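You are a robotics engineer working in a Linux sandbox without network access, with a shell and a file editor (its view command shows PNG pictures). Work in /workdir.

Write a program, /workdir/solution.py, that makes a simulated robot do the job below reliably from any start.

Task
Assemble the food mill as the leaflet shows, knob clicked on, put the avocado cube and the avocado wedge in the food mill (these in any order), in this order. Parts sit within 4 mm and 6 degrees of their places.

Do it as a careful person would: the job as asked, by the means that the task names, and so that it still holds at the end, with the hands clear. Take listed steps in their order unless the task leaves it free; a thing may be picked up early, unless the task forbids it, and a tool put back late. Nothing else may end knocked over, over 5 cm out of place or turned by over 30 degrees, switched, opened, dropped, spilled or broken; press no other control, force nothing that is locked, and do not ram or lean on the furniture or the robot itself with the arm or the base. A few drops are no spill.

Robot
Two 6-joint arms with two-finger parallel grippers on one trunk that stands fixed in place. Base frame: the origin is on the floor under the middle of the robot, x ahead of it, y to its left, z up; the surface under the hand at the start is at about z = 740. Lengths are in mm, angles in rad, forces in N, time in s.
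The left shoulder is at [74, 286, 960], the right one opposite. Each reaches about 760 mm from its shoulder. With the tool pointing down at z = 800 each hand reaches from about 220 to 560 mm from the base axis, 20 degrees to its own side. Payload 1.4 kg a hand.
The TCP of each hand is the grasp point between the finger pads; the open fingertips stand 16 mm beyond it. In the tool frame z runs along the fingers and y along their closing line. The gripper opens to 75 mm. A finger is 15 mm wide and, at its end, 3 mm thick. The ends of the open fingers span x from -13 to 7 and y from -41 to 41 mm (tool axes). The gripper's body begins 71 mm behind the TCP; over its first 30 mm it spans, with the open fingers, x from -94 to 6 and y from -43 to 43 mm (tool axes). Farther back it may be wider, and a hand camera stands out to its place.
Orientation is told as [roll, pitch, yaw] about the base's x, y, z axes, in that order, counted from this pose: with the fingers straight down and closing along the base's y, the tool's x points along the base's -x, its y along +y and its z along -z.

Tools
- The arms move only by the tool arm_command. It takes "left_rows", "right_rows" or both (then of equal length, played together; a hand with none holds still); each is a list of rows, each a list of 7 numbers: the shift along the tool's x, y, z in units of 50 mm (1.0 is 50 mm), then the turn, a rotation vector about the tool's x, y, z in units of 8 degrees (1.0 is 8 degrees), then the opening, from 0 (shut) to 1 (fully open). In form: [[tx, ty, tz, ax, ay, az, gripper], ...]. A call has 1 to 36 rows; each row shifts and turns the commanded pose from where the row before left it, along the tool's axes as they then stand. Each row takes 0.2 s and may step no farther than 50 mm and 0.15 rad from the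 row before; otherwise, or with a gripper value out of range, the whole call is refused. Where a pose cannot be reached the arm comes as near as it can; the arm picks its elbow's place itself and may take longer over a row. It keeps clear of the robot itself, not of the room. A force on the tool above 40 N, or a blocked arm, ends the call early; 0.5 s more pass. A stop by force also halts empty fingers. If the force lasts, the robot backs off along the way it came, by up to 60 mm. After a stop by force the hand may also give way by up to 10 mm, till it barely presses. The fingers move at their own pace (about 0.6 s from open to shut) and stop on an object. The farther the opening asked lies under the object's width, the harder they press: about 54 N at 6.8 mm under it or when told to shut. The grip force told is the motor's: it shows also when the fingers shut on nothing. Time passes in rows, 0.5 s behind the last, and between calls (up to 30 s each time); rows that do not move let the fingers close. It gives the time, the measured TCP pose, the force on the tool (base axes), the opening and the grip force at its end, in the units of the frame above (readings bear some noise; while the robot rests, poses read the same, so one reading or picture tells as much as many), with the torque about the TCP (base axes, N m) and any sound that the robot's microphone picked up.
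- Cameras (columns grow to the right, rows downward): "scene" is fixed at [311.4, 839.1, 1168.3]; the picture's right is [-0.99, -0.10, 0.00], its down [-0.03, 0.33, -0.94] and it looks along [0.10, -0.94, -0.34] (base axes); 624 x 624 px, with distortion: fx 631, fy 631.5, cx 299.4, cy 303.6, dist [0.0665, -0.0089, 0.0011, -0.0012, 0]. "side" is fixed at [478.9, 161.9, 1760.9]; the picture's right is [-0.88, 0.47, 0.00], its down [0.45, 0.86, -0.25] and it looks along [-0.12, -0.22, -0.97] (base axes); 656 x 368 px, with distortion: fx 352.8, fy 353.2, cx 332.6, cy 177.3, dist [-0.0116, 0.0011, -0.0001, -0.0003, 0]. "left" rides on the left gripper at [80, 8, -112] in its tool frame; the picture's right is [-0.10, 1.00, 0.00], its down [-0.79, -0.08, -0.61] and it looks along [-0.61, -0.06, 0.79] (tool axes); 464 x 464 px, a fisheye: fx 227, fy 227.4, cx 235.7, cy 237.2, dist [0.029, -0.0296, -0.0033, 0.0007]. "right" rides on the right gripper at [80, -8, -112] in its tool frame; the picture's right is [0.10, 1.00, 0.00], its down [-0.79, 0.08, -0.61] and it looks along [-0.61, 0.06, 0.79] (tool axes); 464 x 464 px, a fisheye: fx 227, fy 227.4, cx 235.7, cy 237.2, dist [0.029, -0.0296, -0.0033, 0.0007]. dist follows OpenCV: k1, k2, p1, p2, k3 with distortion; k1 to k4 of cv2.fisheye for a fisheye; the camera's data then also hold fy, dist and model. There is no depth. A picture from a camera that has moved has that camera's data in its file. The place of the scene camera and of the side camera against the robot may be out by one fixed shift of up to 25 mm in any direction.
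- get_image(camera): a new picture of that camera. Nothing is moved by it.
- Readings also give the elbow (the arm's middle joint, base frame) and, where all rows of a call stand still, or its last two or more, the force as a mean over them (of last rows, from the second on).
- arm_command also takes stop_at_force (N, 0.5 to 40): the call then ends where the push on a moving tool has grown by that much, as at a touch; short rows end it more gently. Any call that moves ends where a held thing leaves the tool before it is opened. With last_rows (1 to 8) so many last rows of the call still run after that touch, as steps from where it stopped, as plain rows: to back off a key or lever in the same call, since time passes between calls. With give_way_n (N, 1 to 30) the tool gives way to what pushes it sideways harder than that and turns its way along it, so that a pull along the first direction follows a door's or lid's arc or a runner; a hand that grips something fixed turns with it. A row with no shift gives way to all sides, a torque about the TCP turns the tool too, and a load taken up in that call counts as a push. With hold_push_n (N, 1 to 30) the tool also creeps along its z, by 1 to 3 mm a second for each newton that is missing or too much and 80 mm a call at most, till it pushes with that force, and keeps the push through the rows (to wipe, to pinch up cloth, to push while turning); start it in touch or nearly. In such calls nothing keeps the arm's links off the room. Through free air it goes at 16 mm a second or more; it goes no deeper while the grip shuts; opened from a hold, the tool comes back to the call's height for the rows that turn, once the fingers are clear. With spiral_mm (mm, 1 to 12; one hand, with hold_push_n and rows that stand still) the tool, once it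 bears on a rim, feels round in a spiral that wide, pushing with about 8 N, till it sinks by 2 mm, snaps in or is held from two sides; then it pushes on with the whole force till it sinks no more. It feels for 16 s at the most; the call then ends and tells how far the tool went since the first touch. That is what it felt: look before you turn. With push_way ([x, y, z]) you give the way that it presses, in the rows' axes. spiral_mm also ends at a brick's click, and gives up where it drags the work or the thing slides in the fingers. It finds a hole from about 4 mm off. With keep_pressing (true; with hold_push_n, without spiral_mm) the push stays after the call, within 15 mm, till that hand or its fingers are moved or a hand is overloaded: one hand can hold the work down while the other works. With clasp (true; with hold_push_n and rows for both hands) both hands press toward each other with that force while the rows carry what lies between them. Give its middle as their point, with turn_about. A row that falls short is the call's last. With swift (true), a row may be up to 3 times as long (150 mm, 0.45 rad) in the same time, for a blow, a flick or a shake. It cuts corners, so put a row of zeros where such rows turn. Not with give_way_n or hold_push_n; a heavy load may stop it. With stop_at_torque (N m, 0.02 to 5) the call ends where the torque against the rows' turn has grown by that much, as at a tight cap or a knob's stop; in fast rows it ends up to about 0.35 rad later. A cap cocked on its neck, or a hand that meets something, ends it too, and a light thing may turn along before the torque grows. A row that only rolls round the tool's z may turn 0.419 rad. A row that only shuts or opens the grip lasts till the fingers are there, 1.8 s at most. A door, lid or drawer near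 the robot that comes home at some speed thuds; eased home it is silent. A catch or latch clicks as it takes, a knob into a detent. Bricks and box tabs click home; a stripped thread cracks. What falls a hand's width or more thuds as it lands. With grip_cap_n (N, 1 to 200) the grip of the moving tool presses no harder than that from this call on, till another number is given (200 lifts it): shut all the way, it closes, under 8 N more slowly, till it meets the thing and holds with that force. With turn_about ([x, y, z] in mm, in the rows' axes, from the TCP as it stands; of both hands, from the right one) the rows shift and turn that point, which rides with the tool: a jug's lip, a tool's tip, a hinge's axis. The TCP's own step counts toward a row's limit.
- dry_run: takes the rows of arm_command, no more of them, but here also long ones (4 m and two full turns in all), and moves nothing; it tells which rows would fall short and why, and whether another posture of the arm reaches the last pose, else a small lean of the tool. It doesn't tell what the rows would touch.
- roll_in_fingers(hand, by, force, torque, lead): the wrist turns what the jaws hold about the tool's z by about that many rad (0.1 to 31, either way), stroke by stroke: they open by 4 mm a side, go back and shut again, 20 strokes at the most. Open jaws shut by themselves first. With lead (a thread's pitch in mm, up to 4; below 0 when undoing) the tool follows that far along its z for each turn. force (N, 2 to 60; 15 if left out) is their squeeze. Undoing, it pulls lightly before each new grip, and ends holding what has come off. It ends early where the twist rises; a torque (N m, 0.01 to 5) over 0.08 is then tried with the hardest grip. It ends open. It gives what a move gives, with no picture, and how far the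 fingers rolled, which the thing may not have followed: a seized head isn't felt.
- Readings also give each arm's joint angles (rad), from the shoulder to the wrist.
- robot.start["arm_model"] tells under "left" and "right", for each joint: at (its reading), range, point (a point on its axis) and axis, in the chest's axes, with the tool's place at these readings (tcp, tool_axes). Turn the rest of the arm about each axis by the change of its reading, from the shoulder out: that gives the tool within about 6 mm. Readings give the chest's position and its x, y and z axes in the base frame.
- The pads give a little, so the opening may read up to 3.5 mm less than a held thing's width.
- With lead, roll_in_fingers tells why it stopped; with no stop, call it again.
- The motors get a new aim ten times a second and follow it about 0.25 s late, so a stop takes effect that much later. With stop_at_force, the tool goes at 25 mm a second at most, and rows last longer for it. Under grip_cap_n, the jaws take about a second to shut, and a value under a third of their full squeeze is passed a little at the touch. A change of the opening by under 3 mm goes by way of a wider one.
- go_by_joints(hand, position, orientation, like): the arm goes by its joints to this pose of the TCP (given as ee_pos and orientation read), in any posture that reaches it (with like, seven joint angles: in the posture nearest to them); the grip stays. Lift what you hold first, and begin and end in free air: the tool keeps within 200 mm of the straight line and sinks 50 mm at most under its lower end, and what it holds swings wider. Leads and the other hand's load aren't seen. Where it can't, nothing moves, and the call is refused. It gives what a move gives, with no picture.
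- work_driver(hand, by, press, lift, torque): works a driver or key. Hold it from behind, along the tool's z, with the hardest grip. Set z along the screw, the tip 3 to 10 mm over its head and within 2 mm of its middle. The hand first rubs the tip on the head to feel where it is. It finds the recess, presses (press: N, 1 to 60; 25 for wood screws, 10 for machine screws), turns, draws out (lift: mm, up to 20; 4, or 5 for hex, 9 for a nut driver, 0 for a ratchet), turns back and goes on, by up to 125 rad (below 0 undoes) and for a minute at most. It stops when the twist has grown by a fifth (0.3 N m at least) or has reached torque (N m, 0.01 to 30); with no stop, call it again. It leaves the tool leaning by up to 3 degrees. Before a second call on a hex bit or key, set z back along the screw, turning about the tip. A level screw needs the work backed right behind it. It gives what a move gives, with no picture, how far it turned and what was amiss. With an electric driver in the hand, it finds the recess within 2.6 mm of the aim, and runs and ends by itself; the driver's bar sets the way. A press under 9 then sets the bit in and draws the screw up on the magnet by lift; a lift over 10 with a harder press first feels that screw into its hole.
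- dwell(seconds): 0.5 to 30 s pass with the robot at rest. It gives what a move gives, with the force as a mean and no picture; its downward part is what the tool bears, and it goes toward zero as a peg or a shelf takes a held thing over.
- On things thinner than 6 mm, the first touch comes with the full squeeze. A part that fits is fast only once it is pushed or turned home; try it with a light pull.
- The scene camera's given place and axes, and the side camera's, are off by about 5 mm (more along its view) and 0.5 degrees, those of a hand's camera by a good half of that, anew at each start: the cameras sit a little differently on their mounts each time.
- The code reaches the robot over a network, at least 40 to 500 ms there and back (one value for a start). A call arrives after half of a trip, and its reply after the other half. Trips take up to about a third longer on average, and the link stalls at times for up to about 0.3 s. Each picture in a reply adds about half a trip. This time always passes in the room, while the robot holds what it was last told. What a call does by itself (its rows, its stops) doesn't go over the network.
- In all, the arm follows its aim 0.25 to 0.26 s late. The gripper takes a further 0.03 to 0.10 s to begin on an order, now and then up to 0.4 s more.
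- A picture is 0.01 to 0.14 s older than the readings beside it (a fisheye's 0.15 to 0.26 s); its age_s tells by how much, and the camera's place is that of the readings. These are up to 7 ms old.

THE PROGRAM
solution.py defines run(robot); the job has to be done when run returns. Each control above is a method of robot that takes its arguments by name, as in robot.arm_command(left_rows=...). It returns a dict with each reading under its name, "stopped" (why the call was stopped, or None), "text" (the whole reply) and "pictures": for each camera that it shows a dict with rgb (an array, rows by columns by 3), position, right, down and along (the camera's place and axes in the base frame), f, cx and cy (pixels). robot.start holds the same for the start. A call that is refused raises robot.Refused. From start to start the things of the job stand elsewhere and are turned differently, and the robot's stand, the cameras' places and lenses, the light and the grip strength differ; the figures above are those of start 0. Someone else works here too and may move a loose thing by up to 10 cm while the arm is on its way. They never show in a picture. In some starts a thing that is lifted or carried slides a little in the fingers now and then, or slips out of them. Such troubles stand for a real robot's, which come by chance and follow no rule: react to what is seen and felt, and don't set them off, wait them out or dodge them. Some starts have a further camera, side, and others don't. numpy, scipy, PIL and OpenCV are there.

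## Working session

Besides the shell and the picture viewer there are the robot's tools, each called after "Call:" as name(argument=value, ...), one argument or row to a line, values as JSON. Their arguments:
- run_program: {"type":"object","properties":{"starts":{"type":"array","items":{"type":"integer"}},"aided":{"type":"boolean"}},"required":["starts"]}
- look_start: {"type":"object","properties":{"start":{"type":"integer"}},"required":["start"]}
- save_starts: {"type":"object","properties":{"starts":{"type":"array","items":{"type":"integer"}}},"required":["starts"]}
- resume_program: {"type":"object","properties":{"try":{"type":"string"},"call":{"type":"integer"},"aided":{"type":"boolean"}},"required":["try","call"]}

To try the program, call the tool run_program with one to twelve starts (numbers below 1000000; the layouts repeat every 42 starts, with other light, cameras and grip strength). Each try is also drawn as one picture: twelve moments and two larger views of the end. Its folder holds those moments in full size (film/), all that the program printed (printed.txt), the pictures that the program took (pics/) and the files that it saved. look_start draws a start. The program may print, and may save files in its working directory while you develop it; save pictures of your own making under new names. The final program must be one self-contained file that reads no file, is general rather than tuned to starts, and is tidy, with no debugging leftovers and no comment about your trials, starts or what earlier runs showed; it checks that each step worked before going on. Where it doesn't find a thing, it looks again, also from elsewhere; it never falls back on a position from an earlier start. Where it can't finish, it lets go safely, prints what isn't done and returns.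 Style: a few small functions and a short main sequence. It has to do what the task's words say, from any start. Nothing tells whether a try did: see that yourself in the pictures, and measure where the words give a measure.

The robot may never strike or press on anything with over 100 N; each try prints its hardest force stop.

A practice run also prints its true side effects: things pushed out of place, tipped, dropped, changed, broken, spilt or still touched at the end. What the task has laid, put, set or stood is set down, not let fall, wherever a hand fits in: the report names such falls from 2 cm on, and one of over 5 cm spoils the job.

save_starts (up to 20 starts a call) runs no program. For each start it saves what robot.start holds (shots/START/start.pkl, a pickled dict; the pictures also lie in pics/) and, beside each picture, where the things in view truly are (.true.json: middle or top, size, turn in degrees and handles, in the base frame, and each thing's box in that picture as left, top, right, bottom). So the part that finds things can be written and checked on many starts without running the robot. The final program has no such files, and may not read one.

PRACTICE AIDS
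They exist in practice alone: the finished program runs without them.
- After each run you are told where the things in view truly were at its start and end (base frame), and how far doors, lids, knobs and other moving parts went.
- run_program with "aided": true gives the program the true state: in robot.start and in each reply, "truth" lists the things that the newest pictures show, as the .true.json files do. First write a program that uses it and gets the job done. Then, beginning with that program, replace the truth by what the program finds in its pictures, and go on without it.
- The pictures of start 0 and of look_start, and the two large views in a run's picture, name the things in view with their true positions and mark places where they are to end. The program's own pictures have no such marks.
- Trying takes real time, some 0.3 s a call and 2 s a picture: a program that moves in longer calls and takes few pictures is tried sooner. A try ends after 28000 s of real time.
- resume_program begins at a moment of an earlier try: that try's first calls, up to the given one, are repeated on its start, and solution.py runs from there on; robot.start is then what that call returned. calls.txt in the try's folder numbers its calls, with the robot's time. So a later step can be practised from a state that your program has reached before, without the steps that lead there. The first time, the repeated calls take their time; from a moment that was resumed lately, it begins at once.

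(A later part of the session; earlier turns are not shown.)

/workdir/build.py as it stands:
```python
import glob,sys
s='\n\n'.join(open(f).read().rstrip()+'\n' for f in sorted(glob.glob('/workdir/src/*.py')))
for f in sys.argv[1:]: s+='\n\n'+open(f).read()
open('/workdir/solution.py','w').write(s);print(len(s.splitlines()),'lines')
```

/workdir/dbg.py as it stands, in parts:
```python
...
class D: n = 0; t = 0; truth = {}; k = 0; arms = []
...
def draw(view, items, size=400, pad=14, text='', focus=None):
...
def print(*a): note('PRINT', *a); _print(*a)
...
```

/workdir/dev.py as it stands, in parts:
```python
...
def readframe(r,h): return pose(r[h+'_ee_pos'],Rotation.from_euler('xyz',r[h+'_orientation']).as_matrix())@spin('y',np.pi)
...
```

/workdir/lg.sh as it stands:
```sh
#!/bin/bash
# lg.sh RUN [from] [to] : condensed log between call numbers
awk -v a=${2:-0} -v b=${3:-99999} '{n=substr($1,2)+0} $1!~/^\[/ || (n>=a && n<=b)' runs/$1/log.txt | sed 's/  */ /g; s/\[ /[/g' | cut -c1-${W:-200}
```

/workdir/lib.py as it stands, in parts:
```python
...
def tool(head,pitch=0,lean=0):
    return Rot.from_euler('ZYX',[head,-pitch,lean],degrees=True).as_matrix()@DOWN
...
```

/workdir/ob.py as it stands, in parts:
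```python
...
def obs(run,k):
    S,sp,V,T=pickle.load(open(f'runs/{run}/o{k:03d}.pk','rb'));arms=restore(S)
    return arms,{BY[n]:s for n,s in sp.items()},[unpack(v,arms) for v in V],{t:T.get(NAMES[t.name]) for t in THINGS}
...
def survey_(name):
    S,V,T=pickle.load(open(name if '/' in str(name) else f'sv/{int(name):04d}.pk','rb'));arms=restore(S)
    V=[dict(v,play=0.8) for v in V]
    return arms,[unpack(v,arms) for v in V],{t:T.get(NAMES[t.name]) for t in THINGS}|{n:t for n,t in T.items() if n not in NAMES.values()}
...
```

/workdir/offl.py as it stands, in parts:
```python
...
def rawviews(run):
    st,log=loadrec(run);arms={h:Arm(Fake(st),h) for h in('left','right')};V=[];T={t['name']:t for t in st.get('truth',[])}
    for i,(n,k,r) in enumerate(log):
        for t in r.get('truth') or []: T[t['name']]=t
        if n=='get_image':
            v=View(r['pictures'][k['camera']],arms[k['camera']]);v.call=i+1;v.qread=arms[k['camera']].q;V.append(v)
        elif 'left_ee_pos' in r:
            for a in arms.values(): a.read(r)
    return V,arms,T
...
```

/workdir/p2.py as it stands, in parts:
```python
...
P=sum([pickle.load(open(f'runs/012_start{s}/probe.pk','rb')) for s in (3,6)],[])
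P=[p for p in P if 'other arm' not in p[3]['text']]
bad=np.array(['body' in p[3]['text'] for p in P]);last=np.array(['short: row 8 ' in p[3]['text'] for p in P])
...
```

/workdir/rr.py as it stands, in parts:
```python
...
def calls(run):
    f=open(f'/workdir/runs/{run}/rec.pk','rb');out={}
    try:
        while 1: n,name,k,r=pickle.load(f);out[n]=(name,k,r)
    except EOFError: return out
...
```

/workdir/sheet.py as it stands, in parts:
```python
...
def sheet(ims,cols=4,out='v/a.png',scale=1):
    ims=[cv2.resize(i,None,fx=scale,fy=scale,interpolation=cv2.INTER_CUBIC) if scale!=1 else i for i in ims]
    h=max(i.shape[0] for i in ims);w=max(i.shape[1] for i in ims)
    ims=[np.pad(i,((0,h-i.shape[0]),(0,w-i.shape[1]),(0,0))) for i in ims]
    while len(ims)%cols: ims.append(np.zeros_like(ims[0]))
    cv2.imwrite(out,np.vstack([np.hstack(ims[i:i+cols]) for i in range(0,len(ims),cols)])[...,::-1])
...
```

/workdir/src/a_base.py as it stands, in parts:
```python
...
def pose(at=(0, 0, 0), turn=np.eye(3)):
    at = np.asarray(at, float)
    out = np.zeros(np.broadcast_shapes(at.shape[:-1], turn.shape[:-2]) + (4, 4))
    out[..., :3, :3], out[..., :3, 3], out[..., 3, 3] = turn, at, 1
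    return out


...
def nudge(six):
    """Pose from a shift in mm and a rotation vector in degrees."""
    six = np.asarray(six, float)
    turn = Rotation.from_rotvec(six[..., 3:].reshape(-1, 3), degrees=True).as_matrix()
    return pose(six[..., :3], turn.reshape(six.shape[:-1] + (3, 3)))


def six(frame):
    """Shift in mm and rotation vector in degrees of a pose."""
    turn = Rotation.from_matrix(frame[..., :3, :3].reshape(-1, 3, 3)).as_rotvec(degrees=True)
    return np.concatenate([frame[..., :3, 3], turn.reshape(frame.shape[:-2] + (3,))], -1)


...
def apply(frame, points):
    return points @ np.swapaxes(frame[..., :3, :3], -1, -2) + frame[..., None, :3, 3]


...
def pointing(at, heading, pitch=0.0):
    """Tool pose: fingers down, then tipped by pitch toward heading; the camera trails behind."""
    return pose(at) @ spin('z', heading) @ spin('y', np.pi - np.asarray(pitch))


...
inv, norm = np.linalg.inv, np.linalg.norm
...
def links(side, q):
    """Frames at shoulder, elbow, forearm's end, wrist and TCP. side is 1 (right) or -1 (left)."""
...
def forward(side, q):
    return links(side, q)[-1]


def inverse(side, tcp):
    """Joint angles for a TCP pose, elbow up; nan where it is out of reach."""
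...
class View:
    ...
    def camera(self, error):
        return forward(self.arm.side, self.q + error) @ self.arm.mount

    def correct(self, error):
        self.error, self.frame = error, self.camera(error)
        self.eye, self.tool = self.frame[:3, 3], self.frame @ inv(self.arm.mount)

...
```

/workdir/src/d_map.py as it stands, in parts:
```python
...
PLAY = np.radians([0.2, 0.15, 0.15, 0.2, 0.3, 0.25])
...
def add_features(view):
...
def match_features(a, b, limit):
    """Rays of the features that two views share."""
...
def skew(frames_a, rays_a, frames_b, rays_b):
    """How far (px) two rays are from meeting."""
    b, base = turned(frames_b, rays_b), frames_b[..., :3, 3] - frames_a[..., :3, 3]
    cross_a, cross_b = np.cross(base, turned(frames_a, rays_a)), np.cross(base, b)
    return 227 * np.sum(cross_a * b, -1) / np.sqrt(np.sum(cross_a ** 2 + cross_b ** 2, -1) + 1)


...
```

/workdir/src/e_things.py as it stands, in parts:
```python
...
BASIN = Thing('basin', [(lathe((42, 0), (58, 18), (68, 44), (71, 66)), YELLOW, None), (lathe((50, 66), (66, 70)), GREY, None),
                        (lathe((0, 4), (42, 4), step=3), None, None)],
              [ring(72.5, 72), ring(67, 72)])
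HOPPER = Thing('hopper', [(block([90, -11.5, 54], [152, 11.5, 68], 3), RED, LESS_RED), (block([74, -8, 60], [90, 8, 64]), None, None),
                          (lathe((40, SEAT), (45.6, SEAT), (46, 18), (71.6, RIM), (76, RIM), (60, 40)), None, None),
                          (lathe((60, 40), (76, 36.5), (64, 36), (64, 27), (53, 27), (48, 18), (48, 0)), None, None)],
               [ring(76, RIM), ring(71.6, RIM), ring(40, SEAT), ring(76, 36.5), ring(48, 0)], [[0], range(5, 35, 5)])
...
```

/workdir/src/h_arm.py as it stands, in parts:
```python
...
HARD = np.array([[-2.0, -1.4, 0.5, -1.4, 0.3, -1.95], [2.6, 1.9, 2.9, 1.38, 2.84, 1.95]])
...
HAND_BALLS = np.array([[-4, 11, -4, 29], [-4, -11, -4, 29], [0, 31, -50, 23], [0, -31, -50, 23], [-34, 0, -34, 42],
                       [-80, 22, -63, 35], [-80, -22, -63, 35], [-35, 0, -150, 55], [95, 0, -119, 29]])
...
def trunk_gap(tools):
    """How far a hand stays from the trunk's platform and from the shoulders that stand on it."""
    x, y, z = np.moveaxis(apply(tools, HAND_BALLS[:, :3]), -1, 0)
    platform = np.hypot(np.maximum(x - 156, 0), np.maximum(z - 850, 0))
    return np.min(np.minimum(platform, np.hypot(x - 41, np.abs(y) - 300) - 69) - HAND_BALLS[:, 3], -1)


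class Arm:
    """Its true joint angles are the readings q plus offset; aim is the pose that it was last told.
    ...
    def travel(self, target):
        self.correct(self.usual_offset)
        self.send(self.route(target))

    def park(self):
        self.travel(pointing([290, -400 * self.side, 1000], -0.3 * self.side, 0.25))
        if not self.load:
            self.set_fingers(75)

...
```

```bash
cd /workdir; export OMP_NUM_THREADS=1 OPENBLAS_NUM_THREADS=1; cat > u1.py <<'E'
from ob import *
ims=[]
for run,k in [('020_start6',4),('020_start6',5),('020_start3',4)]:
    arms,sp,V,T=obs(run,k)
    v=V[1]
    print(run,k,v.q,np.degrees(v.error),v.eye,v.tool[:3,3])
    ims.append(draw(v,[(HOPPER,HOPPER.frame),(BASIN,BASIN.frame)],size=600,centre=(232,232),r=232,text=f'{run} {k}'))
sheet(ims,3)
E
python3 u1.py; cat sheet.py
```

```text
020_start6 4 [ 0.48  0.5   1.52  0.38  0.97 -0.49] [ 1.17  1.75 -2.56  0.22  0.8   1.04] [ 446.42 -111.59  953.69] [484.46  18.25 948.51]
020_start6 5 [ 0.42  0.69  1.14  0.66  0.87 -0.54] [ 0.08  1.73 -2.71  1.87  2.16 -3.84] [ 495.56 -133.06  967.63] [526.45  -1.6  957.75]
020_start3 4 [ 0.39  0.85  0.96  1.01  0.78 -0.85] [-0.58  1.75 -3.19  2.   -0.18 -0.78] [ 502.79 -159.07  938.79] [503.67 -21.3  920.95]
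import pickle,sys,cv2,numpy as np
def sheet(ims,cols=4,out='v/a.png',scale=1):
    ims=[cv2.resize(i,None,fx=scale,fy=scale,interpolation=cv2.INTER_CUBIC) if scale!=1 else i for i in ims]
    h=max(i.shape[0] for i in ims);w=max(i.shape[1] for i in ims)
    ims=[np.pad(i,((0,h-i.shape[0]),(0,w-i.shape[1]),(0,0))) for i in ims]
    while len(ims)%cols: ims.append(np.zeros_like(ims[0]))
    cv2.imwrite(out,np.vstack([np.hstack(ims[i:i+cols]) for i in range(0,len(ims),cols)])[...,::-1])
def lab(i,t):
    i=np.ascontiguousarray(i).copy();cv2.putText(i,str(t),(3,14),0,0.5,(0,255,255),1);return i
if __name__=='__main__':
    L=pickle.load(open(sys.argv[1]+'/log.pkl','rb'))['log']
    idx=eval(sys.argv[2]); c=eval(sys.argv[3]) if len(sys.argv)>3 else (0,464,0,464); sc=float(sys.argv[4]) if len(sys.argv)>4 else 1
    ims=[lab(cv2.resize(L[i]['pic']['rgb'][c[0]:c[1],c[2]:c[3]],None,fx=sc,fy=sc,interpolation=cv2.INTER_CUBIC),f"{i} {L[i]['tag']}") for i in idx]
    sheet(ims,cols=int(sys.argv[5]) if len(sys.argv)>5 else 4)
```

View /workdir/v/a.png

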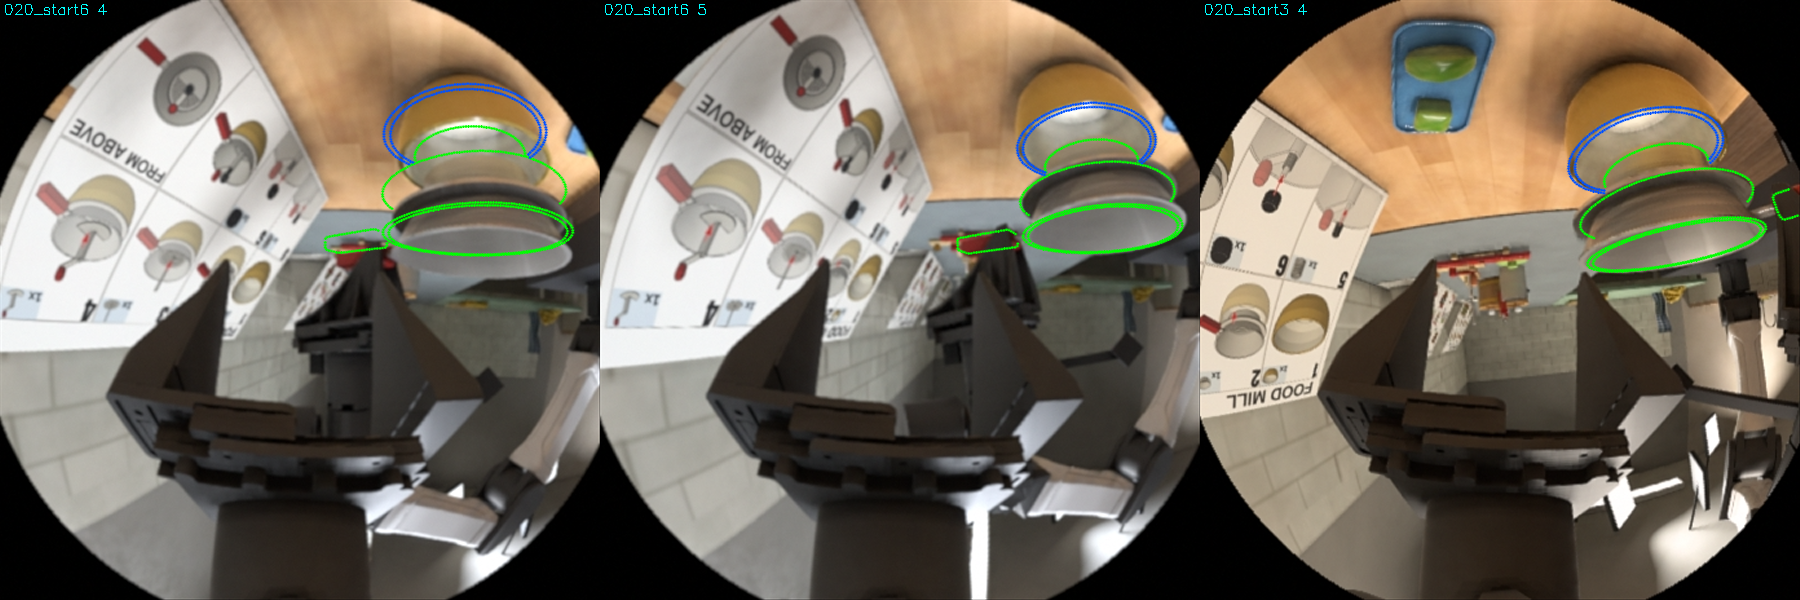

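```bash
cd /workdir; export OMP_NUM_THREADS=1 OPENBLAS_NUM_THREADS=1; cat rr.py; cat > u2.py <<'E'
from ob import *
from rr import calls
run='020_start6'
_,SVW,_=survey_(f'runs/{run}/survey44.pk')
for v in SVW: add_features(v)
print('survey errors');
for v in SVW: print(v.arm.name,v.q,np.degrees(v.error))
for k in (4,5):
    arms,sp,V,T=obs(run,k)
    v=V[1];v.correct(v.arm.usual_offset);add_features(v)
    M=[(s,*match_features(s,v,60)) for s in SVW]
    print([len(m[1]) for m in M])
    def res(e):
        f=v.camera(e)
        return np.concatenate([skew(s.frame,a,f,b) for s,a,b in M if len(a)]+[(e-v.arm.usual_offset)/np.radians(4)])
    e=v.error
    for w in (20,8,3,1):
        r=least_squares(res,e,loss='cauchy',f_scale=w);e=r.x
    print(k,v.q,np.degrees(v.arm.usual_offset),np.degrees(e),np.mean(np.abs(res(e))<1),len(res(e)))
E
python3 u2.py
```

```text
import pickle,sys
def calls(run):
    f=open(f'/workdir/runs/{run}/rec.pk','rb');out={}
    try:
        while 1: n,name,k,r=pickle.load(f);out[n]=(name,k,r)
    except EOFError: return out
def extra(r): return [l for l in r['text'].split('\n') if not l.split(':')[0].replace('right_','').replace('left_','') in('t','ee_pos','orientation','wrist_force','torque','width','finger_force','joint angles','elbow','chest position','chest axes','mean force','truth') and 'joints allow' not in l]
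if __name__=='__main__':
    for n,(name,k,r) in calls(sys.argv[1]).items():
        if name!='get_image' and extra(r): print(n,name,list(k),str(extra(r))[:500])
survey errors
left [-0.1   0.21  1.77  1.32  1.58 -0.09] [ 0.7   0.47 -1.52  0.12  1.3  -1.33]
left [0.6  0.39 1.54 1.38 1.53 0.25] [ 0.93  0.77 -1.49 -0.06  2.13 -0.93]
left [ 0.68  0.66  1.08  1.05  1.56 -0.01] [ 0.81  0.83 -1.4   0.35  2.1  -1.31]
left [0.5  0.88 0.74 1.   1.6  0.05] [ 1.01  0.75 -1.39  0.33  1.86 -1.5 ]
left [ 0.42  0.55  1.38  0.7   1.65 -1.25] [ 0.96  0.64 -1.35  0.46  1.51 -1.37]
left [-0.12  0.66  1.07  1.02  1.59  0.04] [ 0.95  0.52 -1.4   0.47  1.26 -1.22]
left [0.06 0.22 1.69 1.12 1.9  1.27] [ 0.91  0.5  -1.31  0.44  1.3  -1.08]
left [-0.29  0.24  1.68  1.27  1.23 -1.7 ] [ 0.89  0.66 -1.45  0.26  1.18 -1.24]
right [-0.1   0.21  1.77  1.32  1.58 -0.1 ] [ 0.5   0.48 -0.72  0.46  2.29 -3.14]
right [0.6  0.4  1.53 1.38 1.53 0.25] [ 0.9   0.67 -0.85  0.    3.18 -2.71]
right [ 0.68  0.65  1.09  1.06  1.56 -0.01] [ 0.66  0.57 -0.75  0.49  3.42 -3.09]
right [0.5  0.83 0.83 0.96 1.59 0.05] [ 0.82  0.55 -0.7   0.51  3.19 -3.18]
right [ 0.42  0.55  1.38  0.7   1.64 -1.25] [ 0.96  0.55 -0.61  0.55  2.61 -3.02]
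right [-0.12  0.66  1.08  1.01  1.59  0.04] [ 1.03  0.57 -0.6   0.62  2.53 -2.87]
right [0.07 0.22 1.7  1.11 1.9  1.27] [ 0.89  0.68 -0.44  0.61  2.62 -2.61]
right [-0.29  0.24  1.68  1.26  1.23 -1.69] [ 0.64  0.77 -0.63  0.09  2.51 -3.2 ]
[9, 2, 55, 54, 27, 23, 8, 6, 31, 6, 40, 122, 14, 4, 4, 9]
4 [ 0.48  0.5   1.52  0.38  0.97 -0.49] [ 0.86  0.57 -0.66  0.5   2.61 -3.05] [ 0.64  0.53 -0.69  0.47  3.39 -2.95] 0.7333333333333333 420
[5, 3, 37, 45, 20, 22, 5, 4, 20, 8, 36, 129, 21, 8, 6, 6]
5 [ 0.42  0.69  1.14  0.66  0.87 -0.54] [ 0.86  0.57 -0.66  0.5   2.61 -3.05] [ 0.6   0.4  -0.38 -0.04  3.24 -2.78] 0.7034120734908137 381
```

```bash
cd /workdir; export OMP_NUM_THREADS=1 OPENBLAS_NUM_THREADS=1; cat > u3.py <<'E'
from ob import *
ims=[]
for run,k in [('020_start6',4),('020_start6',5),('020_start3',4)]:
    _,SVW,_=survey_(f'runs/{run}/survey44.pk')
    for v in SVW: add_features(v)
    arms,sp,V,T=obs(run,k)
    v=V[1];e0=v.error;t0=v.tool;v.correct(v.arm.usual_offset);add_features(v);t1=v.tool
    ims.append(draw(v,[(HOPPER,HOPPER.frame),(BASIN,BASIN.frame)],size=500,text=f'{run} {k} usual'))
    M=[(s,*match_features(s,v,60)) for s in SVW]
    def res(e):
        f=v.camera(e)
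        return np.concatenate([skew(s.frame,a,f,b) for s,a,b in M if len(a)]+[(e-v.arm.usual_offset)/PLAY/3])
    e=v.error
    for w in (20,8,3,1):
        r=least_squares(res,e,loss='cauchy',f_scale=w);e=r.x
    v.correct(e)
    print(k,np.degrees(v.arm.usual_offset),np.degrees(e),np.mean(np.abs(res(e))<1),len(res(e)),six(t0@inv(t1))[3:],t0[:3,3]-t1[:3,3],v.tool[:3,3]-t1[:3,3])
    ims.append(draw(v,[(HOPPER,HOPPER.frame),(BASIN,BASIN.frame)],size=500,text=f'{run} {k} sift'))
sheet(ims[::2]+ims[1::2],3)
E
python3 u3.py
```

```text
4 [ 0.86  0.57 -0.66  0.5   2.61 -3.05] [ 0.63  0.54 -0.7   0.48  3.37 -2.95] 0.7333333333333333 420 [ 2.64  2.82 -0.99] [-0.72 11.01  4.24] [ 2.81 -3.01 -0.12]
5 [ 0.86  0.57 -0.66  0.5   2.61 -3.05] [ 0.58  0.51 -0.64  0.22  3.18 -2.78] 0.7007874015748031 381 [-0.  0. -0.] [ 6.  -4.5  0. ] [ 3.15 -2.92  0.29]
4 [ 0.85  0.48 -0.96 -0.22  0.28 -1.49] [ 0.88  0.56 -0.96 -0.4   0.78 -1.4 ] 0.7825112107623319 446 [-0.12  1.85 -1.76] [  5.   -10.39  -0.34] [ 1.12 -0.6  -1.34]
```

View /workdir/v/a.png

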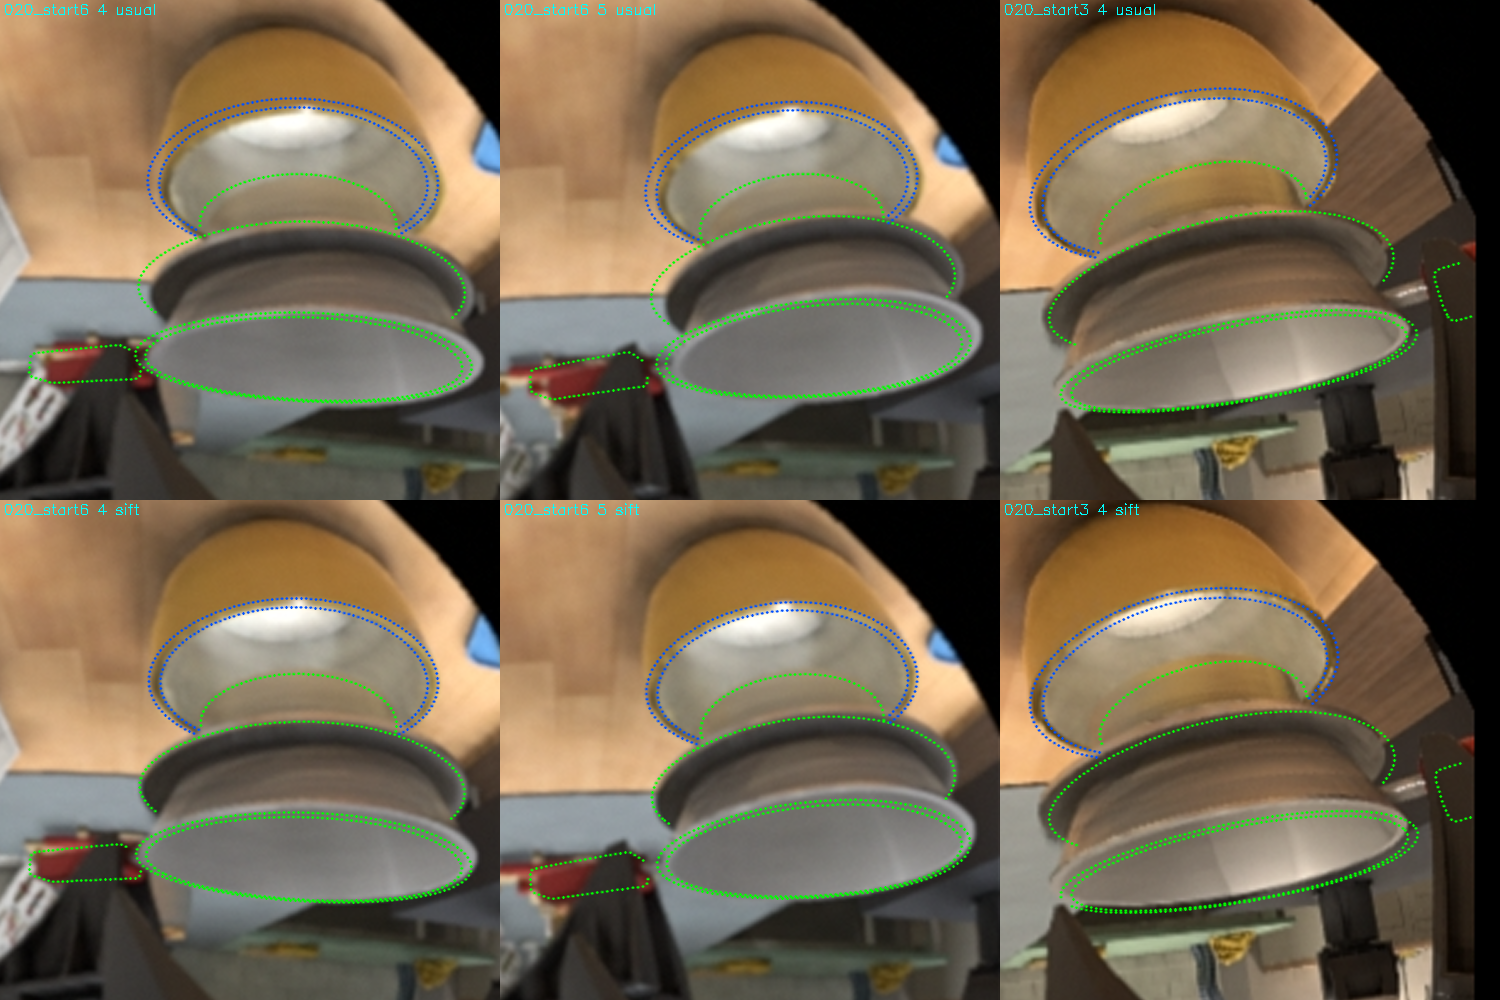

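```bash
cd /workdir; ./lg.sh 020_start3 140 420 | grep -v -E 'shift|DRY|fingers' | cut -c1-220 | head -50; grep -c DRY runs/020_start3/log.txt
```

```text
[164 285s] best_move basin [0. 0. 0.] 0deg
[164 285s] best_move basin [-4.5 -6. 0. ] 0deg
[164 285s] best_move hopper [0. 0. 0.] 0deg
[164 285s] o14 hopper moved [-0.9 1.2 0.9] drift [-1.2 1.3 1. ] [1.3 0.1 1. ] tilt1.4 rel[-5.2 1.5 91.3] hop0.69(931)/0.64(14) bas0.00(0)/0.44(61) T[347. 12. 862.] y-120 t2
[168 298s] o15 hopper moved [0. -0. 0.] drift [0. 0. 0.1] [-0. -0. -0.] tilt0.2 rel[-1.8 -0.7 68.2] hop0.68(922)/0.36(29) bas0.00(0)/0.45(53) T[350. 10. 839.] y-120 t3
[172 302s] o16 hopper moved [0.1 0.1 0.2] drift [0. 0.2 0.3] [-0. 0. -0.] tilt0.6 rel[-0.6 0.7 59. ] hop0.70(916)/0.34(35) bas0.00(0)/0.46(49) T[351. 11. 829.] y-120 t2
[178 308s] o17 hopper moved [0.4 -0.8 -0.5] drift [0.5 -0.8 -0.6] [-0. 0.1 0. ] tilt0.4 rel[0.2 -2.8 42.6] hop0.69(922)/0.74(76) bas0.00(0)/0.73(21) T[351. 8. 814.] y-120 t3
[178 308s] LOWER 6.6
[183 313s] o18 hopper moved [0.4 -0.1 0.1] drift [0.3 -0.1 0. ] [-0. 0. -0.] tilt0.6 rel[0. -2.1 70.8] hop0.67(922)/0.43(36) bas0.00(0)/0.49(53) T[350. 10. 842.] y-120 t3
[187 317s] o19 hopper moved [0.2 0.1 0.4] drift [0.2 0.1 0.3] [-0. 0. -0.] tilt0.2 rel[-1.3 0.6 57.6] hop0.68(920)/0.37(34) bas0.00(0)/0.51(50) T[350. 12. 828.] y-120 t3
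[193 323s] o20 hopper moved [0.1 -0.3 -0.2] drift [0.1 -0.3 -0.2] [-0. 0. 0.1] tilt0.8 rel[0.1 -1.8 43.1] hop0.68(918)/0.65(73) bas0.00(0)/0.83(29) T[350. 9. 815.] y-120 t4
[193 323s] LOWER 7.1
[198 328s] o21 hopper moved [0.2 0. 0.1] drift [0.1 -0. 0.1] [-0. 0. -0.] tilt0.5 rel[-0.3 -0.9 73.1] hop0.67(920)/0.44(35) bas0.00(0)/0.57(54) T[350. 11. 844.] y-120 t3
[202 332s] o22 hopper moved [0.3 0.2 0.4] drift [0.2 0.1 0.4] [-0. -0. -0.] tilt0.1 rel[-0.5 -1. 58.3] hop0.68(920)/0.42(35) bas0.00(0)/0.50(49) T[350. 11. 828.] y-120 t3
[207 336s] o23 hopper moved [-0.1 -0.4 -0.3] drift [-0.1 -0.4 -0.5] [0. 0.1 0.1] tilt0.7 rel[1.1 -3.1 44.9] hop0.70(916)/0.66(72) bas0.00(0)/0.86(34) T[350. 9. 816.] y-120 t4
[207 336s] LOWER 8.9
[208 340s] PRINT Trouble: the hopper does not go home.
[214 354s] travel left [290. 400. 1000.] off [2.5 -0. -2. ] 0.5deg
[233 395s] find basin 0.82 [368.5 45.2 775.5] t0 T[368. 42. 776.] y21 t0
[233 395s] ==== DO hopper
[233 395s] GOAL mill [368.5 45.2 776.5] h-119 p12 q[0.9 0.6 1.6 0.8 1.4 -1.1] 3.2
[234 416s] travel left [319.2 -36.9 899.6] off [-3.7 0.8 -4.3] 1.1deg
[266 416s] best_move basin [0. 0. 0.] 0deg
[266 416s] best_move basin [-4.5 -6. 0. ] 0deg
[266 416s] best_move hopper [0. 0. 0.] 0deg
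[266 416s] o24 hopper moved [-0.4 1. 0.9] drift [-0.5 0.9 1. ] [1.3 -0.2 0.8] tilt1.0 rel[-6.6 1.2 89.7] hop0.67(930)/1.00(3) bas0.00(0)/0.37(61) T[345. 12. 861.] y-119 t2
[270 429s] o25 hopper moved [0.2 -0. 0.2] drift [0.2 0. 0.2] [-0. -0. -0.1] tilt0.2 rel[-0.3 -0.2 66.5] hop0.68(923)/0.79(23) bas0.00(0)/0.45(51) T[349. 10. 837.] y-120 t3
[274 432s] o26 hopper moved [0.3 0.1 0.4] drift [0.2 0.1 0.4] [-0. 0. -0.] tilt0.4 rel[0.4 1. 58.8] hop0.70(921)/0.75(27) bas0.00(0)/0.58(48) T[351. 12. 828.] y-120 t3
[280 438s] o27 hopper moved [0.3 -0.2 0.7] drift [0.3 -0.7 -0.7] [-0. 0. 0.] tilt1.3 rel[0.8 -1.5 42.6] hop0.68(920)/0.81(72) bas0.00(0)/0.91(19) T[350. 9. 813.] y-120 t3
[280 438s] LOWER 6.6
[285 444s] o28 hopper moved [0.3 -0.1 0.1] drift [0.2 -0.1 0. ] [-0. -0. -0.] tilt1.2 rel[1.5 -4.4 73.5] hop0.68(925)/0.47(35) bas0.00(0)/0.46(54) T[351. 8. 844.] y-120 t4
[289 448s] o29 hopper moved [0.2 0.2 0.4] drift [0.2 0.2 0.4] [-0. -0. -0.] tilt0.5 rel[-1.7 1.6 56.3] hop0.70(924)/0.56(26) bas0.00(0)/0.51(48) T[348. 13. 827.] y-120 t2
[294 453s] o30 hopper moved [-0. -0.1 -0.2] drift [-0. -0.1 -0.2] [0. -0. 0.] tilt0.5 rel[0.2 -0.2 70. ] hop0.70(922)/0.47(33) bas0.00(0)/0.41(53) T[349. 11. 840.] y-120 t3
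[298 457s] o31 hopper moved [0.2 0.1 0.3] drift [0.2 0.2 0.3] [-0. 0. 0.] tilt0.0 rel[0.5 -1.3 57.3] hop0.70(921)/0.55(32) bas0.00(0)/0.49(47) T[350. 10. 827.] y-120 t3
[304 463s] o32 hopper moved [-0.2 -0.3 -0.3] drift [-0.1 -0.3 -0.4] [0. 0. 0.] tilt0.6 rel[0.1 -2.1 42.9] hop0.69(923)/0.68(70) bas0.00(0)/0.63(26) T[349. 10. 814.] y-120 t3
[304 463s] LOWER 6.9
[309 469s] o33 hopper moved [-0.1 0.2 0.1] drift [-0.1 0.1 0.1] [0. -0. -0.] tilt0.7 rel[-0.5 -1.9 72. ] hop0.69(923)/0.38(33) bas0.00(0)/0.47(52) T[349. 10. 843.] y-120 t3
[313 472s] o34 hopper moved [-0. 0.2 0.3] drift [-0.1 0.2 0.2] [-0. -0. -0.] tilt0.1 rel[-0. -0.1 60.9] hop0.69(924)/0.68(24) bas0.00(0)/0.62(48) T[349. 11. 831.] y-120 t3
[319 478s] o35 hopper moved [-0.2 -0.3 -0.2] drift [-0.1 -0.3 -0.5] [0. 0. 0.] tilt0.4 rel[0.5 -1.7 42.5] hop0.68(911)/0.68(69) bas0.00(0)/0.58(25) T[349. 10. 814.] y-120 t3
[319 478s] LOWER 6.5
[320 482s] PRINT Trouble: the hopper does not go home.
[326 496s] travel left [290. 400. 1000.] off [3.7 -0.2 -1.3] 0.4deg
[345 536s] find basin 0.81 [368.5 45.6 775.2] t0 T[368. 42. 776.] y21 t0
[345 536s] ==== DO hopper
[345 536s] GOAL mill [368.5 45.6 776.2] h-120 p14 q[0.9 0.6 1.6 0.8 1.4 -1.1] 3.2
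[346 560s] travel left [319.1 -36.2 899.1] off [-4. 3.3 -4.8] 1.1deg
[378 560s] best_move basin [0. 0. 0.] 0deg
[378 560s] best_move basin [-4.5 -6. 0. ] 0deg
[378 560s] best_move hopper [0. 0. 0.] 0deg
[378 560s] o36 hopper moved [0.1 -0. -0.2] drift [0. -0. 0.] [1.2 0.8 2.2] tilt0.9 rel[-6.3 3.2 88.4] hop0.69(917)/0.00(0) bas0.00(0)/0.60(60) T[345. 16. 860.] y-119 t2
242
```

```bash
cd /workdir; export OMP_NUM_THREADS=1 OPENBLAS_NUM_THREADS=1; cat > u4.py <<'E'
from ob import *
from rr import calls
import re,collections
data=[];texts=collections.Counter()
for run in ['020_start3','020_start6','019_start3','019_start6']:
    C=calls(run);last=None
    for n in sorted(C):
        name,k,r=C[n]
        if 'left_ee_pos' in r: last=r
        if name=='dry_run':
            h='left' if 'left_rows' in k else 'right';o='right' if h=='left' else 'left';side=1 if h=='right' else -1
            rows=np.array(k[h+'_rows'])[:,:6]*[50,50,50,8,8,8];F=readframe(last,h);Fs=[]
            for row in rows: F=F@nudge(row);Fs.append(F)
            m=re.search(r'row ([\d, ]+) \((.*?)\)',r['text']);bad=[int(x) for x in m[1].split(',')] if m else []
            if m: texts[re.sub(r'[\d.]+','N',m[2])]+=1
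            if m and 'other arm' not in m[2]: continue
            for i,F in enumerate(Fs):
                if bad and i+1>bad[0]: break
                data.append((side,inverse(side,F),inverse(-side,readframe(last,o)),i+1 in bad))
print(texts,len(data),sum(d[3] for d in data))
print([C[n][2]['text'] for n in sorted(C) if C[n][0]=='dry_run'][:2])
pickle.dump(data,open('u4.pk','wb'))
def balls(side,q):
    L=links(side,q);J=np.array([f[:3,3] for f in L[:4]])
    P=[np.linspace(J[0],J[1],6),np.linspace(J[1],J[2],6),J[3:],apply(L[4],HAND_BALLS[:,:3])]
    return np.vstack(P),np.r_[[45]*6,[40]*6,40,HAND_BALLS[:,3]]
g=[];w=[]
for side,q,qo,b in data:
    A,ra=balls(side,q);B,rb=balls(-side,qo);D=norm(A[:,None]-B,axis=-1)-ra[:,None]-rb;g.append(D.min());w.append(np.unravel_index(D.argmin(),D.shape))
g=np.array(g);b=np.array([d[3] for d in data])
print('bad',np.percentile(g[b],[0,10,50,90,100]),'good',np.percentile(g[~b],[0,1,5,10,50]))
print(collections.Counter(tuple(map(int,x)) for x,bb in zip(w,b) if bb))
E
python3 u4.py
```

```text
Counter({'row N: the arm would meet the other arm; short by N mm and N rad; another posture of the arm reaches the last pose': 98, 'row N: the arm would meet the other arm; short by N mm and N rad; no clear posture reaches the last pose from here; it does with the tool turned by [N, N, N] rad about the base axes': 68, 'row N: the arm would meet the other arm; short by N mm and N rad; no clear posture reaches the last pose from here; it does with the tool turned by [N, -N, N] rad about the base axes': 55, 'row N: the arm would meet the other arm; short by N mm and N rad; no clear posture reaches the last pose from here': 13, 'row N: the arm would meet the other arm; short by N mm and N rad; no clear posture reaches the last pose from here; it does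 with the tool turned by [N, -N, -N] rad about the base axes': 7, 'row N: the arm would meet the other arm; short by N mm and N rad; no clear posture reaches the last pose from here; it does with the tool turned by [-N, N, N] rad about the base axes': 1}) 3111 242
[]
bad [-19.54  -9.87   7.34  22.59  30.86] good [-42.95  15.41  35.45  50.47 157.59]
Counter({(20, 20): 172, (15, 18): 43, (21, 18): 15, (18, 18): 9, (17, 18): 3})
```

```bash
cd /workdir; ./lg.sh 020_start6 139 2000 | grep -E 'DO|GRIP|GOAL|SITS|LOWER|GREEN|PRINT|TEXT|STOP|DRY' | cut -c1-330; ./lg.sh 020_start6 139 2000 | grep -A25 'DO avocado cube' | cut -c1-200 | head -40
```

```text
[142 351s] ==== DO disc
[142 351s] GRIP disc right h28 p30 q[0.5 0.5 1.8 0.3 1.6 -0. ] 0.2
[154 374s] GOAL mill [371.4 108.4 781.9] h50 p30 q[0.9 0.7 1.4 0.6 1.6 0. ] 0.1
[173 407s] LOWER 1.5
[178 415s] SITS True [-0.9 -0. 1.3]
[182 432s] ==== DO paddle
[182 432s] GRIP paddle left h-11 p13 q[1. 0.7 1.5 0.8 1.7 0.8] 0.5
[194 461s] GOAL mill [372.1 108.9 787.6] h-30 p14 q[0.5 0.4 1.9 0.6 1.6 0. ] 0.5
[220 505s] LOWER -0.3
[225 513s] SITS True [-0.4 0.4 -1.6]
[229 529s] ==== DO spring
[229 529s] GRIP spring right h-27 p35 q[0.5 0.4 2.4 -0.1 2. 0.8] 0.6
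[241 553s] GOAL mill [372.3 109.1 858.2] h50 p35 q[0.9 0.6 1.5 0.4 1.6 0. ] 0.5
[261 588s] LOWER -2.0
[266 596s] SITS True [-1.1 0.7 -2.9]
[270 612s] ==== DO knob
[270 612s] GRIP knob left h7 p-25 q[0.9 1. 1.4 1. 1.2 1. ] 1.0
[282 636s] GOAL mill [372.3 109.1 876.7] h70 p-25 q[0.2 0.4 1.8 1. 1.1 1.4] 0.8
[299 670s] TEXT heard: snap
[301 670s] LOWER 1.0
[311 696s] ==== DO avocado wedge
[311 696s] GRIP avocado wedge left h-72 p0 q[1. 0.6 2. 0.6 1.6 -0.2] 4.5
[323 724s] GOAL mill [354. 121.5 805.6] h-37 p21 q[0.5 0.3 2.2 0.3 1.5 -0.1] 1.0
[346 765s] LOWER -0.7
[351 774s] GREEN True [np.float32(0.5513933), np.float32(0.3706453)]
[355 789s] ==== DO avocado cube
[355 789s] GRIP avocado cube left h-85 p-30 q[1.1 0.9 1.7 1.1 1.8 -0.3] 2.5
[356 797s] TEXT left hand out of reach, approached as far as the arm can: row 23 (row 23: the arm would meet the robot's body; short by 10.0 mm and 0.0 rad)
[356 797s] PRINT Trouble: the left arm stopped: out of reach.
[400 909s] PRINT ~~~~~~~^^^^^^^^^^^^
[355 789s] ==== DO avocado cube
[355 789s] GRIP avocado cube left h-85 p-30 q[1.1 0.9 1.7 1.1 1.8 -0.3] 2.5
[356 797s] TEXT left hand out of reach, approached as far as the arm can: row 23 (row 23: the arm would meet the robot's body; short by 10.0 mm and 0.0 rad)
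[356 797s] PRINT Trouble: the left arm stopped: out of reach.
[359 804s] fingers 75.0 0.1N
[363 815s] fingers 74.8 0.1N
[382 862s] fingers 74.8 0.0N
[400 909s] fingers 75.0 0.2N
[400 909s] find hopper 0.61 [404.7 129.1 811. ] t1 T[403. 130. 810.] y30 t0
[400 909s] Traceback (most recent call last):
 File "solution.py", line 1602, in run
 try: (resumed if 'resumed' in globals() else _run)(robot)
 ~~~~~~~~~~~~~~~~~~~~~~~~~~~~~~~~~~~~~~~~~~~~~^^^^^^^
 File "solution.py", line 1495, in run
 locate(survey(arms, atlas, shift), any(arm.load for arm in arms))
 ~~~~~~^^^^^^^^^^^^^^^^^^^^^^^^^^^^^^^^^^^^^^^^^^^^^^^^^^^^^^^^^^^
 File "solution.py", line 1598, in locate
 pickle.dump((state(), [packview(v) for v in volume.views], dict(D.truth)), open(f'survey{D.n}.pk', 'wb')); return _locate(volume, *a)
 ~~~~~~~^^^^^^^^^^^^
 File "solution.py", line 1212, in locate
 floors = [0, 4, 12] * 2 + [42] * STEPS[0].done if thing.size < 70 else [0] + [36] * bool(hints)
 ~~~~~^~~~~~~~~~~~~~~
TypeError: can't multiply sequence by non-int of type 'numpy.bool'

[400 909s] PRINT ~~~~~~~^^^^^^^^^^^^
 File "solution.py", line 1212, in locate
```

```bash
cd /workdir; export OMP_NUM_THREADS=1 OPENBLAS_NUM_THREADS=1; cat > u5.py <<'E'
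from ob import *
from rr import calls
C=calls('020_start6')
name,k,r=C[356];F=readframe(C[355][2],'left')
rows=np.array(k['left_rows'])[:,:6]*[50,50,50,8,8,8]
print(len(rows),rows[-1],k['left_rows'][0][-1])
for i,row in enumerate(rows):
    F=F@nudge(row)
    if i>17:
        q=inverse(-1,F);L=links(-1,q)
        print(i+1,F[:3,3],q,trunk_gap(F),[f[:3,3].round() for f in L[1:4]])
        if i==22: print(apply(F,HAND_BALLS[:,:3]))
print(readframe(r,'left')[:3,3],r['left_joint angles'])
E
python3 u5.py; grep -l dry_run *.py
```

```text
26 [ 0.  0.  0. -0.  0. -0.] 0.6133333333333333
19 [228.44 105.58 884.9 ] [ 1.    0.56  1.67  1.35  1.72 -0.31] 43.85976962902565 [array([ 146.,  165., 1184.]), array([ 270.,  -30., 1083.]), array([ 253.,   -4., 1015.])]
20 [212.78  93.99 878.07] [ 1.09  0.6   1.65  1.36  1.73 -0.32] 26.250682040156597 [array([ 138.,  150., 1178.]), array([ 244.,  -52., 1070.]), array([ 228.,  -23., 1004.])]
21 [211.78  95.82 867.04] [ 1.09  0.64  1.66  1.34  1.73 -0.32] 20.255957959721655 [array([ 142.,  143., 1172.]), array([ 245.,  -55., 1055.]), array([229., -24., 990.])]
22 [211.73  95.82 855.58] [ 1.09  0.66  1.68  1.3   1.73 -0.32] 16.205388816661554 [array([ 144.,  139., 1169.]), array([ 245.,  -55., 1043.]), array([229., -24., 978.])]
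23 [211.67  95.82 844.12] [ 1.09  0.68  1.69  1.27  1.73 -0.32] 12.605341832901225 [array([ 146.,  135., 1165.]), array([ 245.,  -55., 1032.]), array([228., -24., 967.])]
[[223.29  91.78 845.45]
 [201.46  89.03 845.77]
 [246.14  75.2  887.11]
 [184.63  67.47 888.01]
 [217.64  49.83 856.83]
 [246.28  -1.32 858.93]
 [202.63  -6.81 859.57]
 [226.36  -7.83 957.11]
 [210.89 119.54 994.53]]
24 [211.62  95.81 832.67] [ 1.09  0.7   1.7   1.23  1.73 -0.32] 11.579211988713013 [array([ 148.,  131., 1161.]), array([ 245.,  -55., 1020.]), array([228., -24., 955.])]
25 [211.62  95.81 832.67] [ 1.09  0.7   1.7   1.23  1.73 -0.32] 11.579211988713013 [array([ 148.,  131., 1161.]), array([ 245.,  -55., 1020.]), array([228., -24., 955.])]
26 [211.62  95.81 832.67] [ 1.09  0.7   1.7   1.23  1.73 -0.32] 11.579211988713013 [array([ 148.,  131., 1161.]), array([ 245.,  -55., 1020.]), array([228., -24., 955.])]
[211.8  96.3 856.4] [1.087, 0.651, 0.0, 1.679, 1.304, 1.73, -0.314]
dbg.py
p1.py
solution.py
u4.py
x1.py
```

```bash
cd /workdir; cat x1.py; ls runs/013_start0; grep -l 013_start0 *.py; cat $(grep -l 013_start0 *.py | tail -1)
```

```text
import pickle
def run(robot):
    L=[];a=Arm(robot,'right');b=Arm(robot,'left')
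    b.swing(inverse(-1,pointing([300,350,980],0)))
    def log(tag): L.append((tag,inverse(1,a.aim),a.q,a.reply['right_wrist_force'],a.reply['t']))
    rng=np.random.default_rng(0)
    for P,h,p in (([450,0,950],.6,.5),([330,-250,930],0,0),([560,-150,930],.2,.6)):
        a.swing(inverse(1,pointing(P,h,p)));log('go')
        a.send(np.array([a.aim]*3));log('wait')
        for ax in range(3):
            for d in [1]*5+[-1]*8+[1]*5:
                A=a.aim.copy();A[ax,3]+=d;a.send(np.array([A,A]));log(f'ax{ax}')
        for k in range(6):
            q=inverse(1,a.aim)+rng.normal(0,.01,6);a.send(forward(1,np.array([q,q])));log('step')
            amp=np.radians([1,1,1,2,2,2])*np.array([1,1,-.7,-.7,.45,.45,-.25,-.25,.1,.1,0,0])[:,None]
            a.send(forward(1,q+amp));log('dither')
    pickle.dump(L,open('lag.pkl','wb'))
    for y in (-300,-200,-100,0):
      for z in (760,830):
        r=[]
        for x in (220,190,160,130):
            q=inverse(1,pointing([x,y,z],0))
            if np.isnan(q).any(): r.append('nan');continue
            t=robot.dry_run(right_rows=a.rows(np.array([pointing([x+120,y,z+100],0),pointing([x,y,z],0)])))
            r.append(t['text'][:150])
            if 'every row' not in t['text']: break
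        print(y,z,x,r[-1])
    print({k:v for k,v in t.items()})
calls.txt
film.png
printed.txt
probe.pk
solution.py
p4.py
from dev import *
import re
R=pickle.load(open('runs/013_start0/probe.pk','rb'));B=[]
for side,op,path,txt in R:
    m=re.search(r"row (\d+): the arm would meet the robot's body; short by ([\d.]+) mm and ([\d.]+)",txt)
    if m and int(m[1])>8:
        t=path[int(m[1])].copy();t[0,3]+=float(m[2]);B.append((side,op,t,float(m[3])))
print(len(B),np.percentile([b[3] for b in B],[50,90,99]))
T=np.array([b[2] for b in B]);op=np.array([b[1] for b in B])
def box(p,x0,z0):
    d=np.stack([p[...,0]-x0,p[...,2]-z0],-1);return norm(np.maximum(d,0),axis=-1)+np.minimum(d.max(-1),0)
def model(x,parts=False):
    s=x[2:].reshape(-1,4);c=np.vstack([s[:,:3],s[:,:3]*[1,-1,1]]);p=apply(T,c)
    d=box(p,x[0],x[1])-np.tile(s[:,3],2)
    return d if parts else d.min(1)
x0=np.r_[146,845,-5,45,-3,30,83,0,-122,29,-86,29,-80,43,-43,0,-166,56,-40,45,-40,30.]
r=least_squares(lambda x:np.r_[model(x),(x-x0)/20],x0,loss='soft_l1',f_scale=2);x=r.x
print(x[:2],x[2:].reshape(-1,4).round());d=model(x);w=model(x,True).argmin(1)%5
for k in range(5):
    for o in (.1,.47,1): 
        m=(w==k)&(op==o)
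        if m.any(): print(k,o,m.sum(),np.percentile(d[m],[5,25,50,75,95]))
h=np.degrees(azimuth(-T[:,:3,0]));p=np.degrees(np.arctan2(-T[:,2,0],-T[:,2,2]))
for i in np.argsort(h):
    if abs(p[i])<15 and T[i,2,3]<785: print(f'h{h[i]:.0f} p{p[i]:.0f} z{T[i,2,3]:.0f} x{T[i,0,3]:.0f} o{op[i]} d{d[i]:.0f} w{w[i]}',end=' | ')
```

```bash
cd /workdir; cat > x4.py <<'E'
import pickle
def run(robot):
    a=Arm(robot,'right');b=Arm(robot,'left');a.other,b.other=b,a
    a.park();b.park();b.travel(pointing([380,200,980],-0.2,0.1));rng=np.random.default_rng(1);R=[]
    while len(R)<900:
        T=pointing(rng.uniform([150,-60,750],[250,330,880]),rng.uniform(-np.pi,np.pi),rng.uniform(-0.8,1.4))
        way=[np.array([0,0,170.]),np.array([120,0,120.]),np.array([170,0,0.])][rng.choice(3,p=[.5,.3,.2])]
        path=pose(np.outer(np.linspace(1,0,32),way))@T
        q=inverse(-1,path)
        if np.isnan(q).any() or (q<HARD[0]).any() or (q>HARD[1]).any(): continue
        g=trunk_gap(path)
        if g[0]<25 or g.min()>20: continue
        lead=forward(-1,np.linspace(inverse(-1,b.aim),q[0],5)[1:-1])
        path=np.vstack([lead,path]);b.opening=rng.choice([21.,46,75])
        try: t=robot.dry_run(**b.rows(path))['text']
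        except robot.Refused: continue
        R.append((b.opening,path,t))
    pickle.dump(R,open('probe.pk','wb'))
E
python3 build.py x4.py
```

```text
1523 lines
```

Call:
run_program(
  starts=[0],
  aided=true,
)

```text
start 0: the program ran to its end; ended at 161 s after 905 calls; force stops 0; side effects: none; picture: runs/021_start0/film.png
truly, at the start (base frame, mm): yellow pudding basin middle [426.0, 0.0, 776.0], turned -91.0 degrees; mill hopper middle [434.0, 218.0, 774.0], turned 78.0 degrees; sieve disc middle [549.0, -183.0, 793.0], turned 20.0 degrees; crank paddle middle [407.0, -229.0, 773.0], turned 118.0 degrees; coil spring middle [194.0, -115.0, 750.0], turned -92.0 degrees; lock knob middle [312.0, 49.0, 749.0], turned 48.0 degrees; avocado cube middle [266.0, -282.0, 756.0], turned 87.0 degrees; food mill top [426.0, 181.0, 765.0], turned -12.0 degrees; avocado wedge middle [264.0, -224.0, 756.0], turned 99.0 degrees; blue tasting dish middle [265.0, -253.0, 744.0], turned 93.0 degrees; oak peg board middle [400.0, -172.0, 757.0], turned -90.0 degrees; condensed milk tin middle [297.0, -375.0, 773.0], turned -90.0 degrees; sprinkles jar middle [382.0, -375.0, 777.0], turned -90.0 degrees; chocolate tub middle [507.0, -297.0, 767.0], turned -90.0 degrees; vanilla bottle middle [460.0, -383.0, 781.0], turned -90.0 degrees; wafer box middle [540.0, -383.0, 780.0], turned -90.0 degrees
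truly, at the end (base frame, mm): yellow pudding basin middle [426.0, 0.0, 776.0], turned -91.0 degrees; mill hopper middle [434.0, 218.0, 774.0], turned 78.0 degrees; sieve disc middle [549.0, -183.0, 793.0], turned 20.0 degrees; crank paddle middle [407.0, -229.0, 773.0], turned 118.0 degrees; coil spring middle [194.0, -115.0, 750.0], turned -92.0 degrees; lock knob middle [312.0, 49.0, 749.0], turned 48.0 degrees; avocado cube middle [266.0, -282.0, 756.0], turned 87.0 degrees; food mill top [426.0, 181.0, 765.0], turned -12.0 degrees; avocado wedge middle [264.0, -224.0, 756.0], turned 99.0 degrees; condensed milk tin middle [297.0, -375.0, 773.0], turned -90.0 degrees; sprinkles jar middle [382.0, -375.0, 777.0], turned -90.0 degrees; brown carton left bottom flap middle [310.0, -515.0, 748.0], turned to 0.0 degrees (shut 90.0, open 0.0); vanilla bottle middle [460.0, -383.0, 781.0], turned -90.0 degrees; brown carton front bottom flap middle [306.0, -540.0, 742.0], turned to 0.0 degrees (shut 90.0, open 0.0); blue tasting dish middle [265.0, -253.0, 744.0], turned 93.0 degrees; brown carton left wall middle [400.0, -515.0, 748.0], turned to 2.0 degrees (shut 90.0, open 0.0)
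truly, parts that move: brown carton left bottom flap turns from 90 (shut) to 0 (open) degrees: 0 at the start, 0 to 0 on the way, 0 at the end; brown carton front bottom flap turns from 90 (shut) to 0 (open) degrees: 0 at the start, 0 to 0 on the way, 0 at the end; brown carton left wall turns from 90 (shut) to 0 (open) degrees: 2 at the start, 2 to 2 on the way, 2 at the end
```

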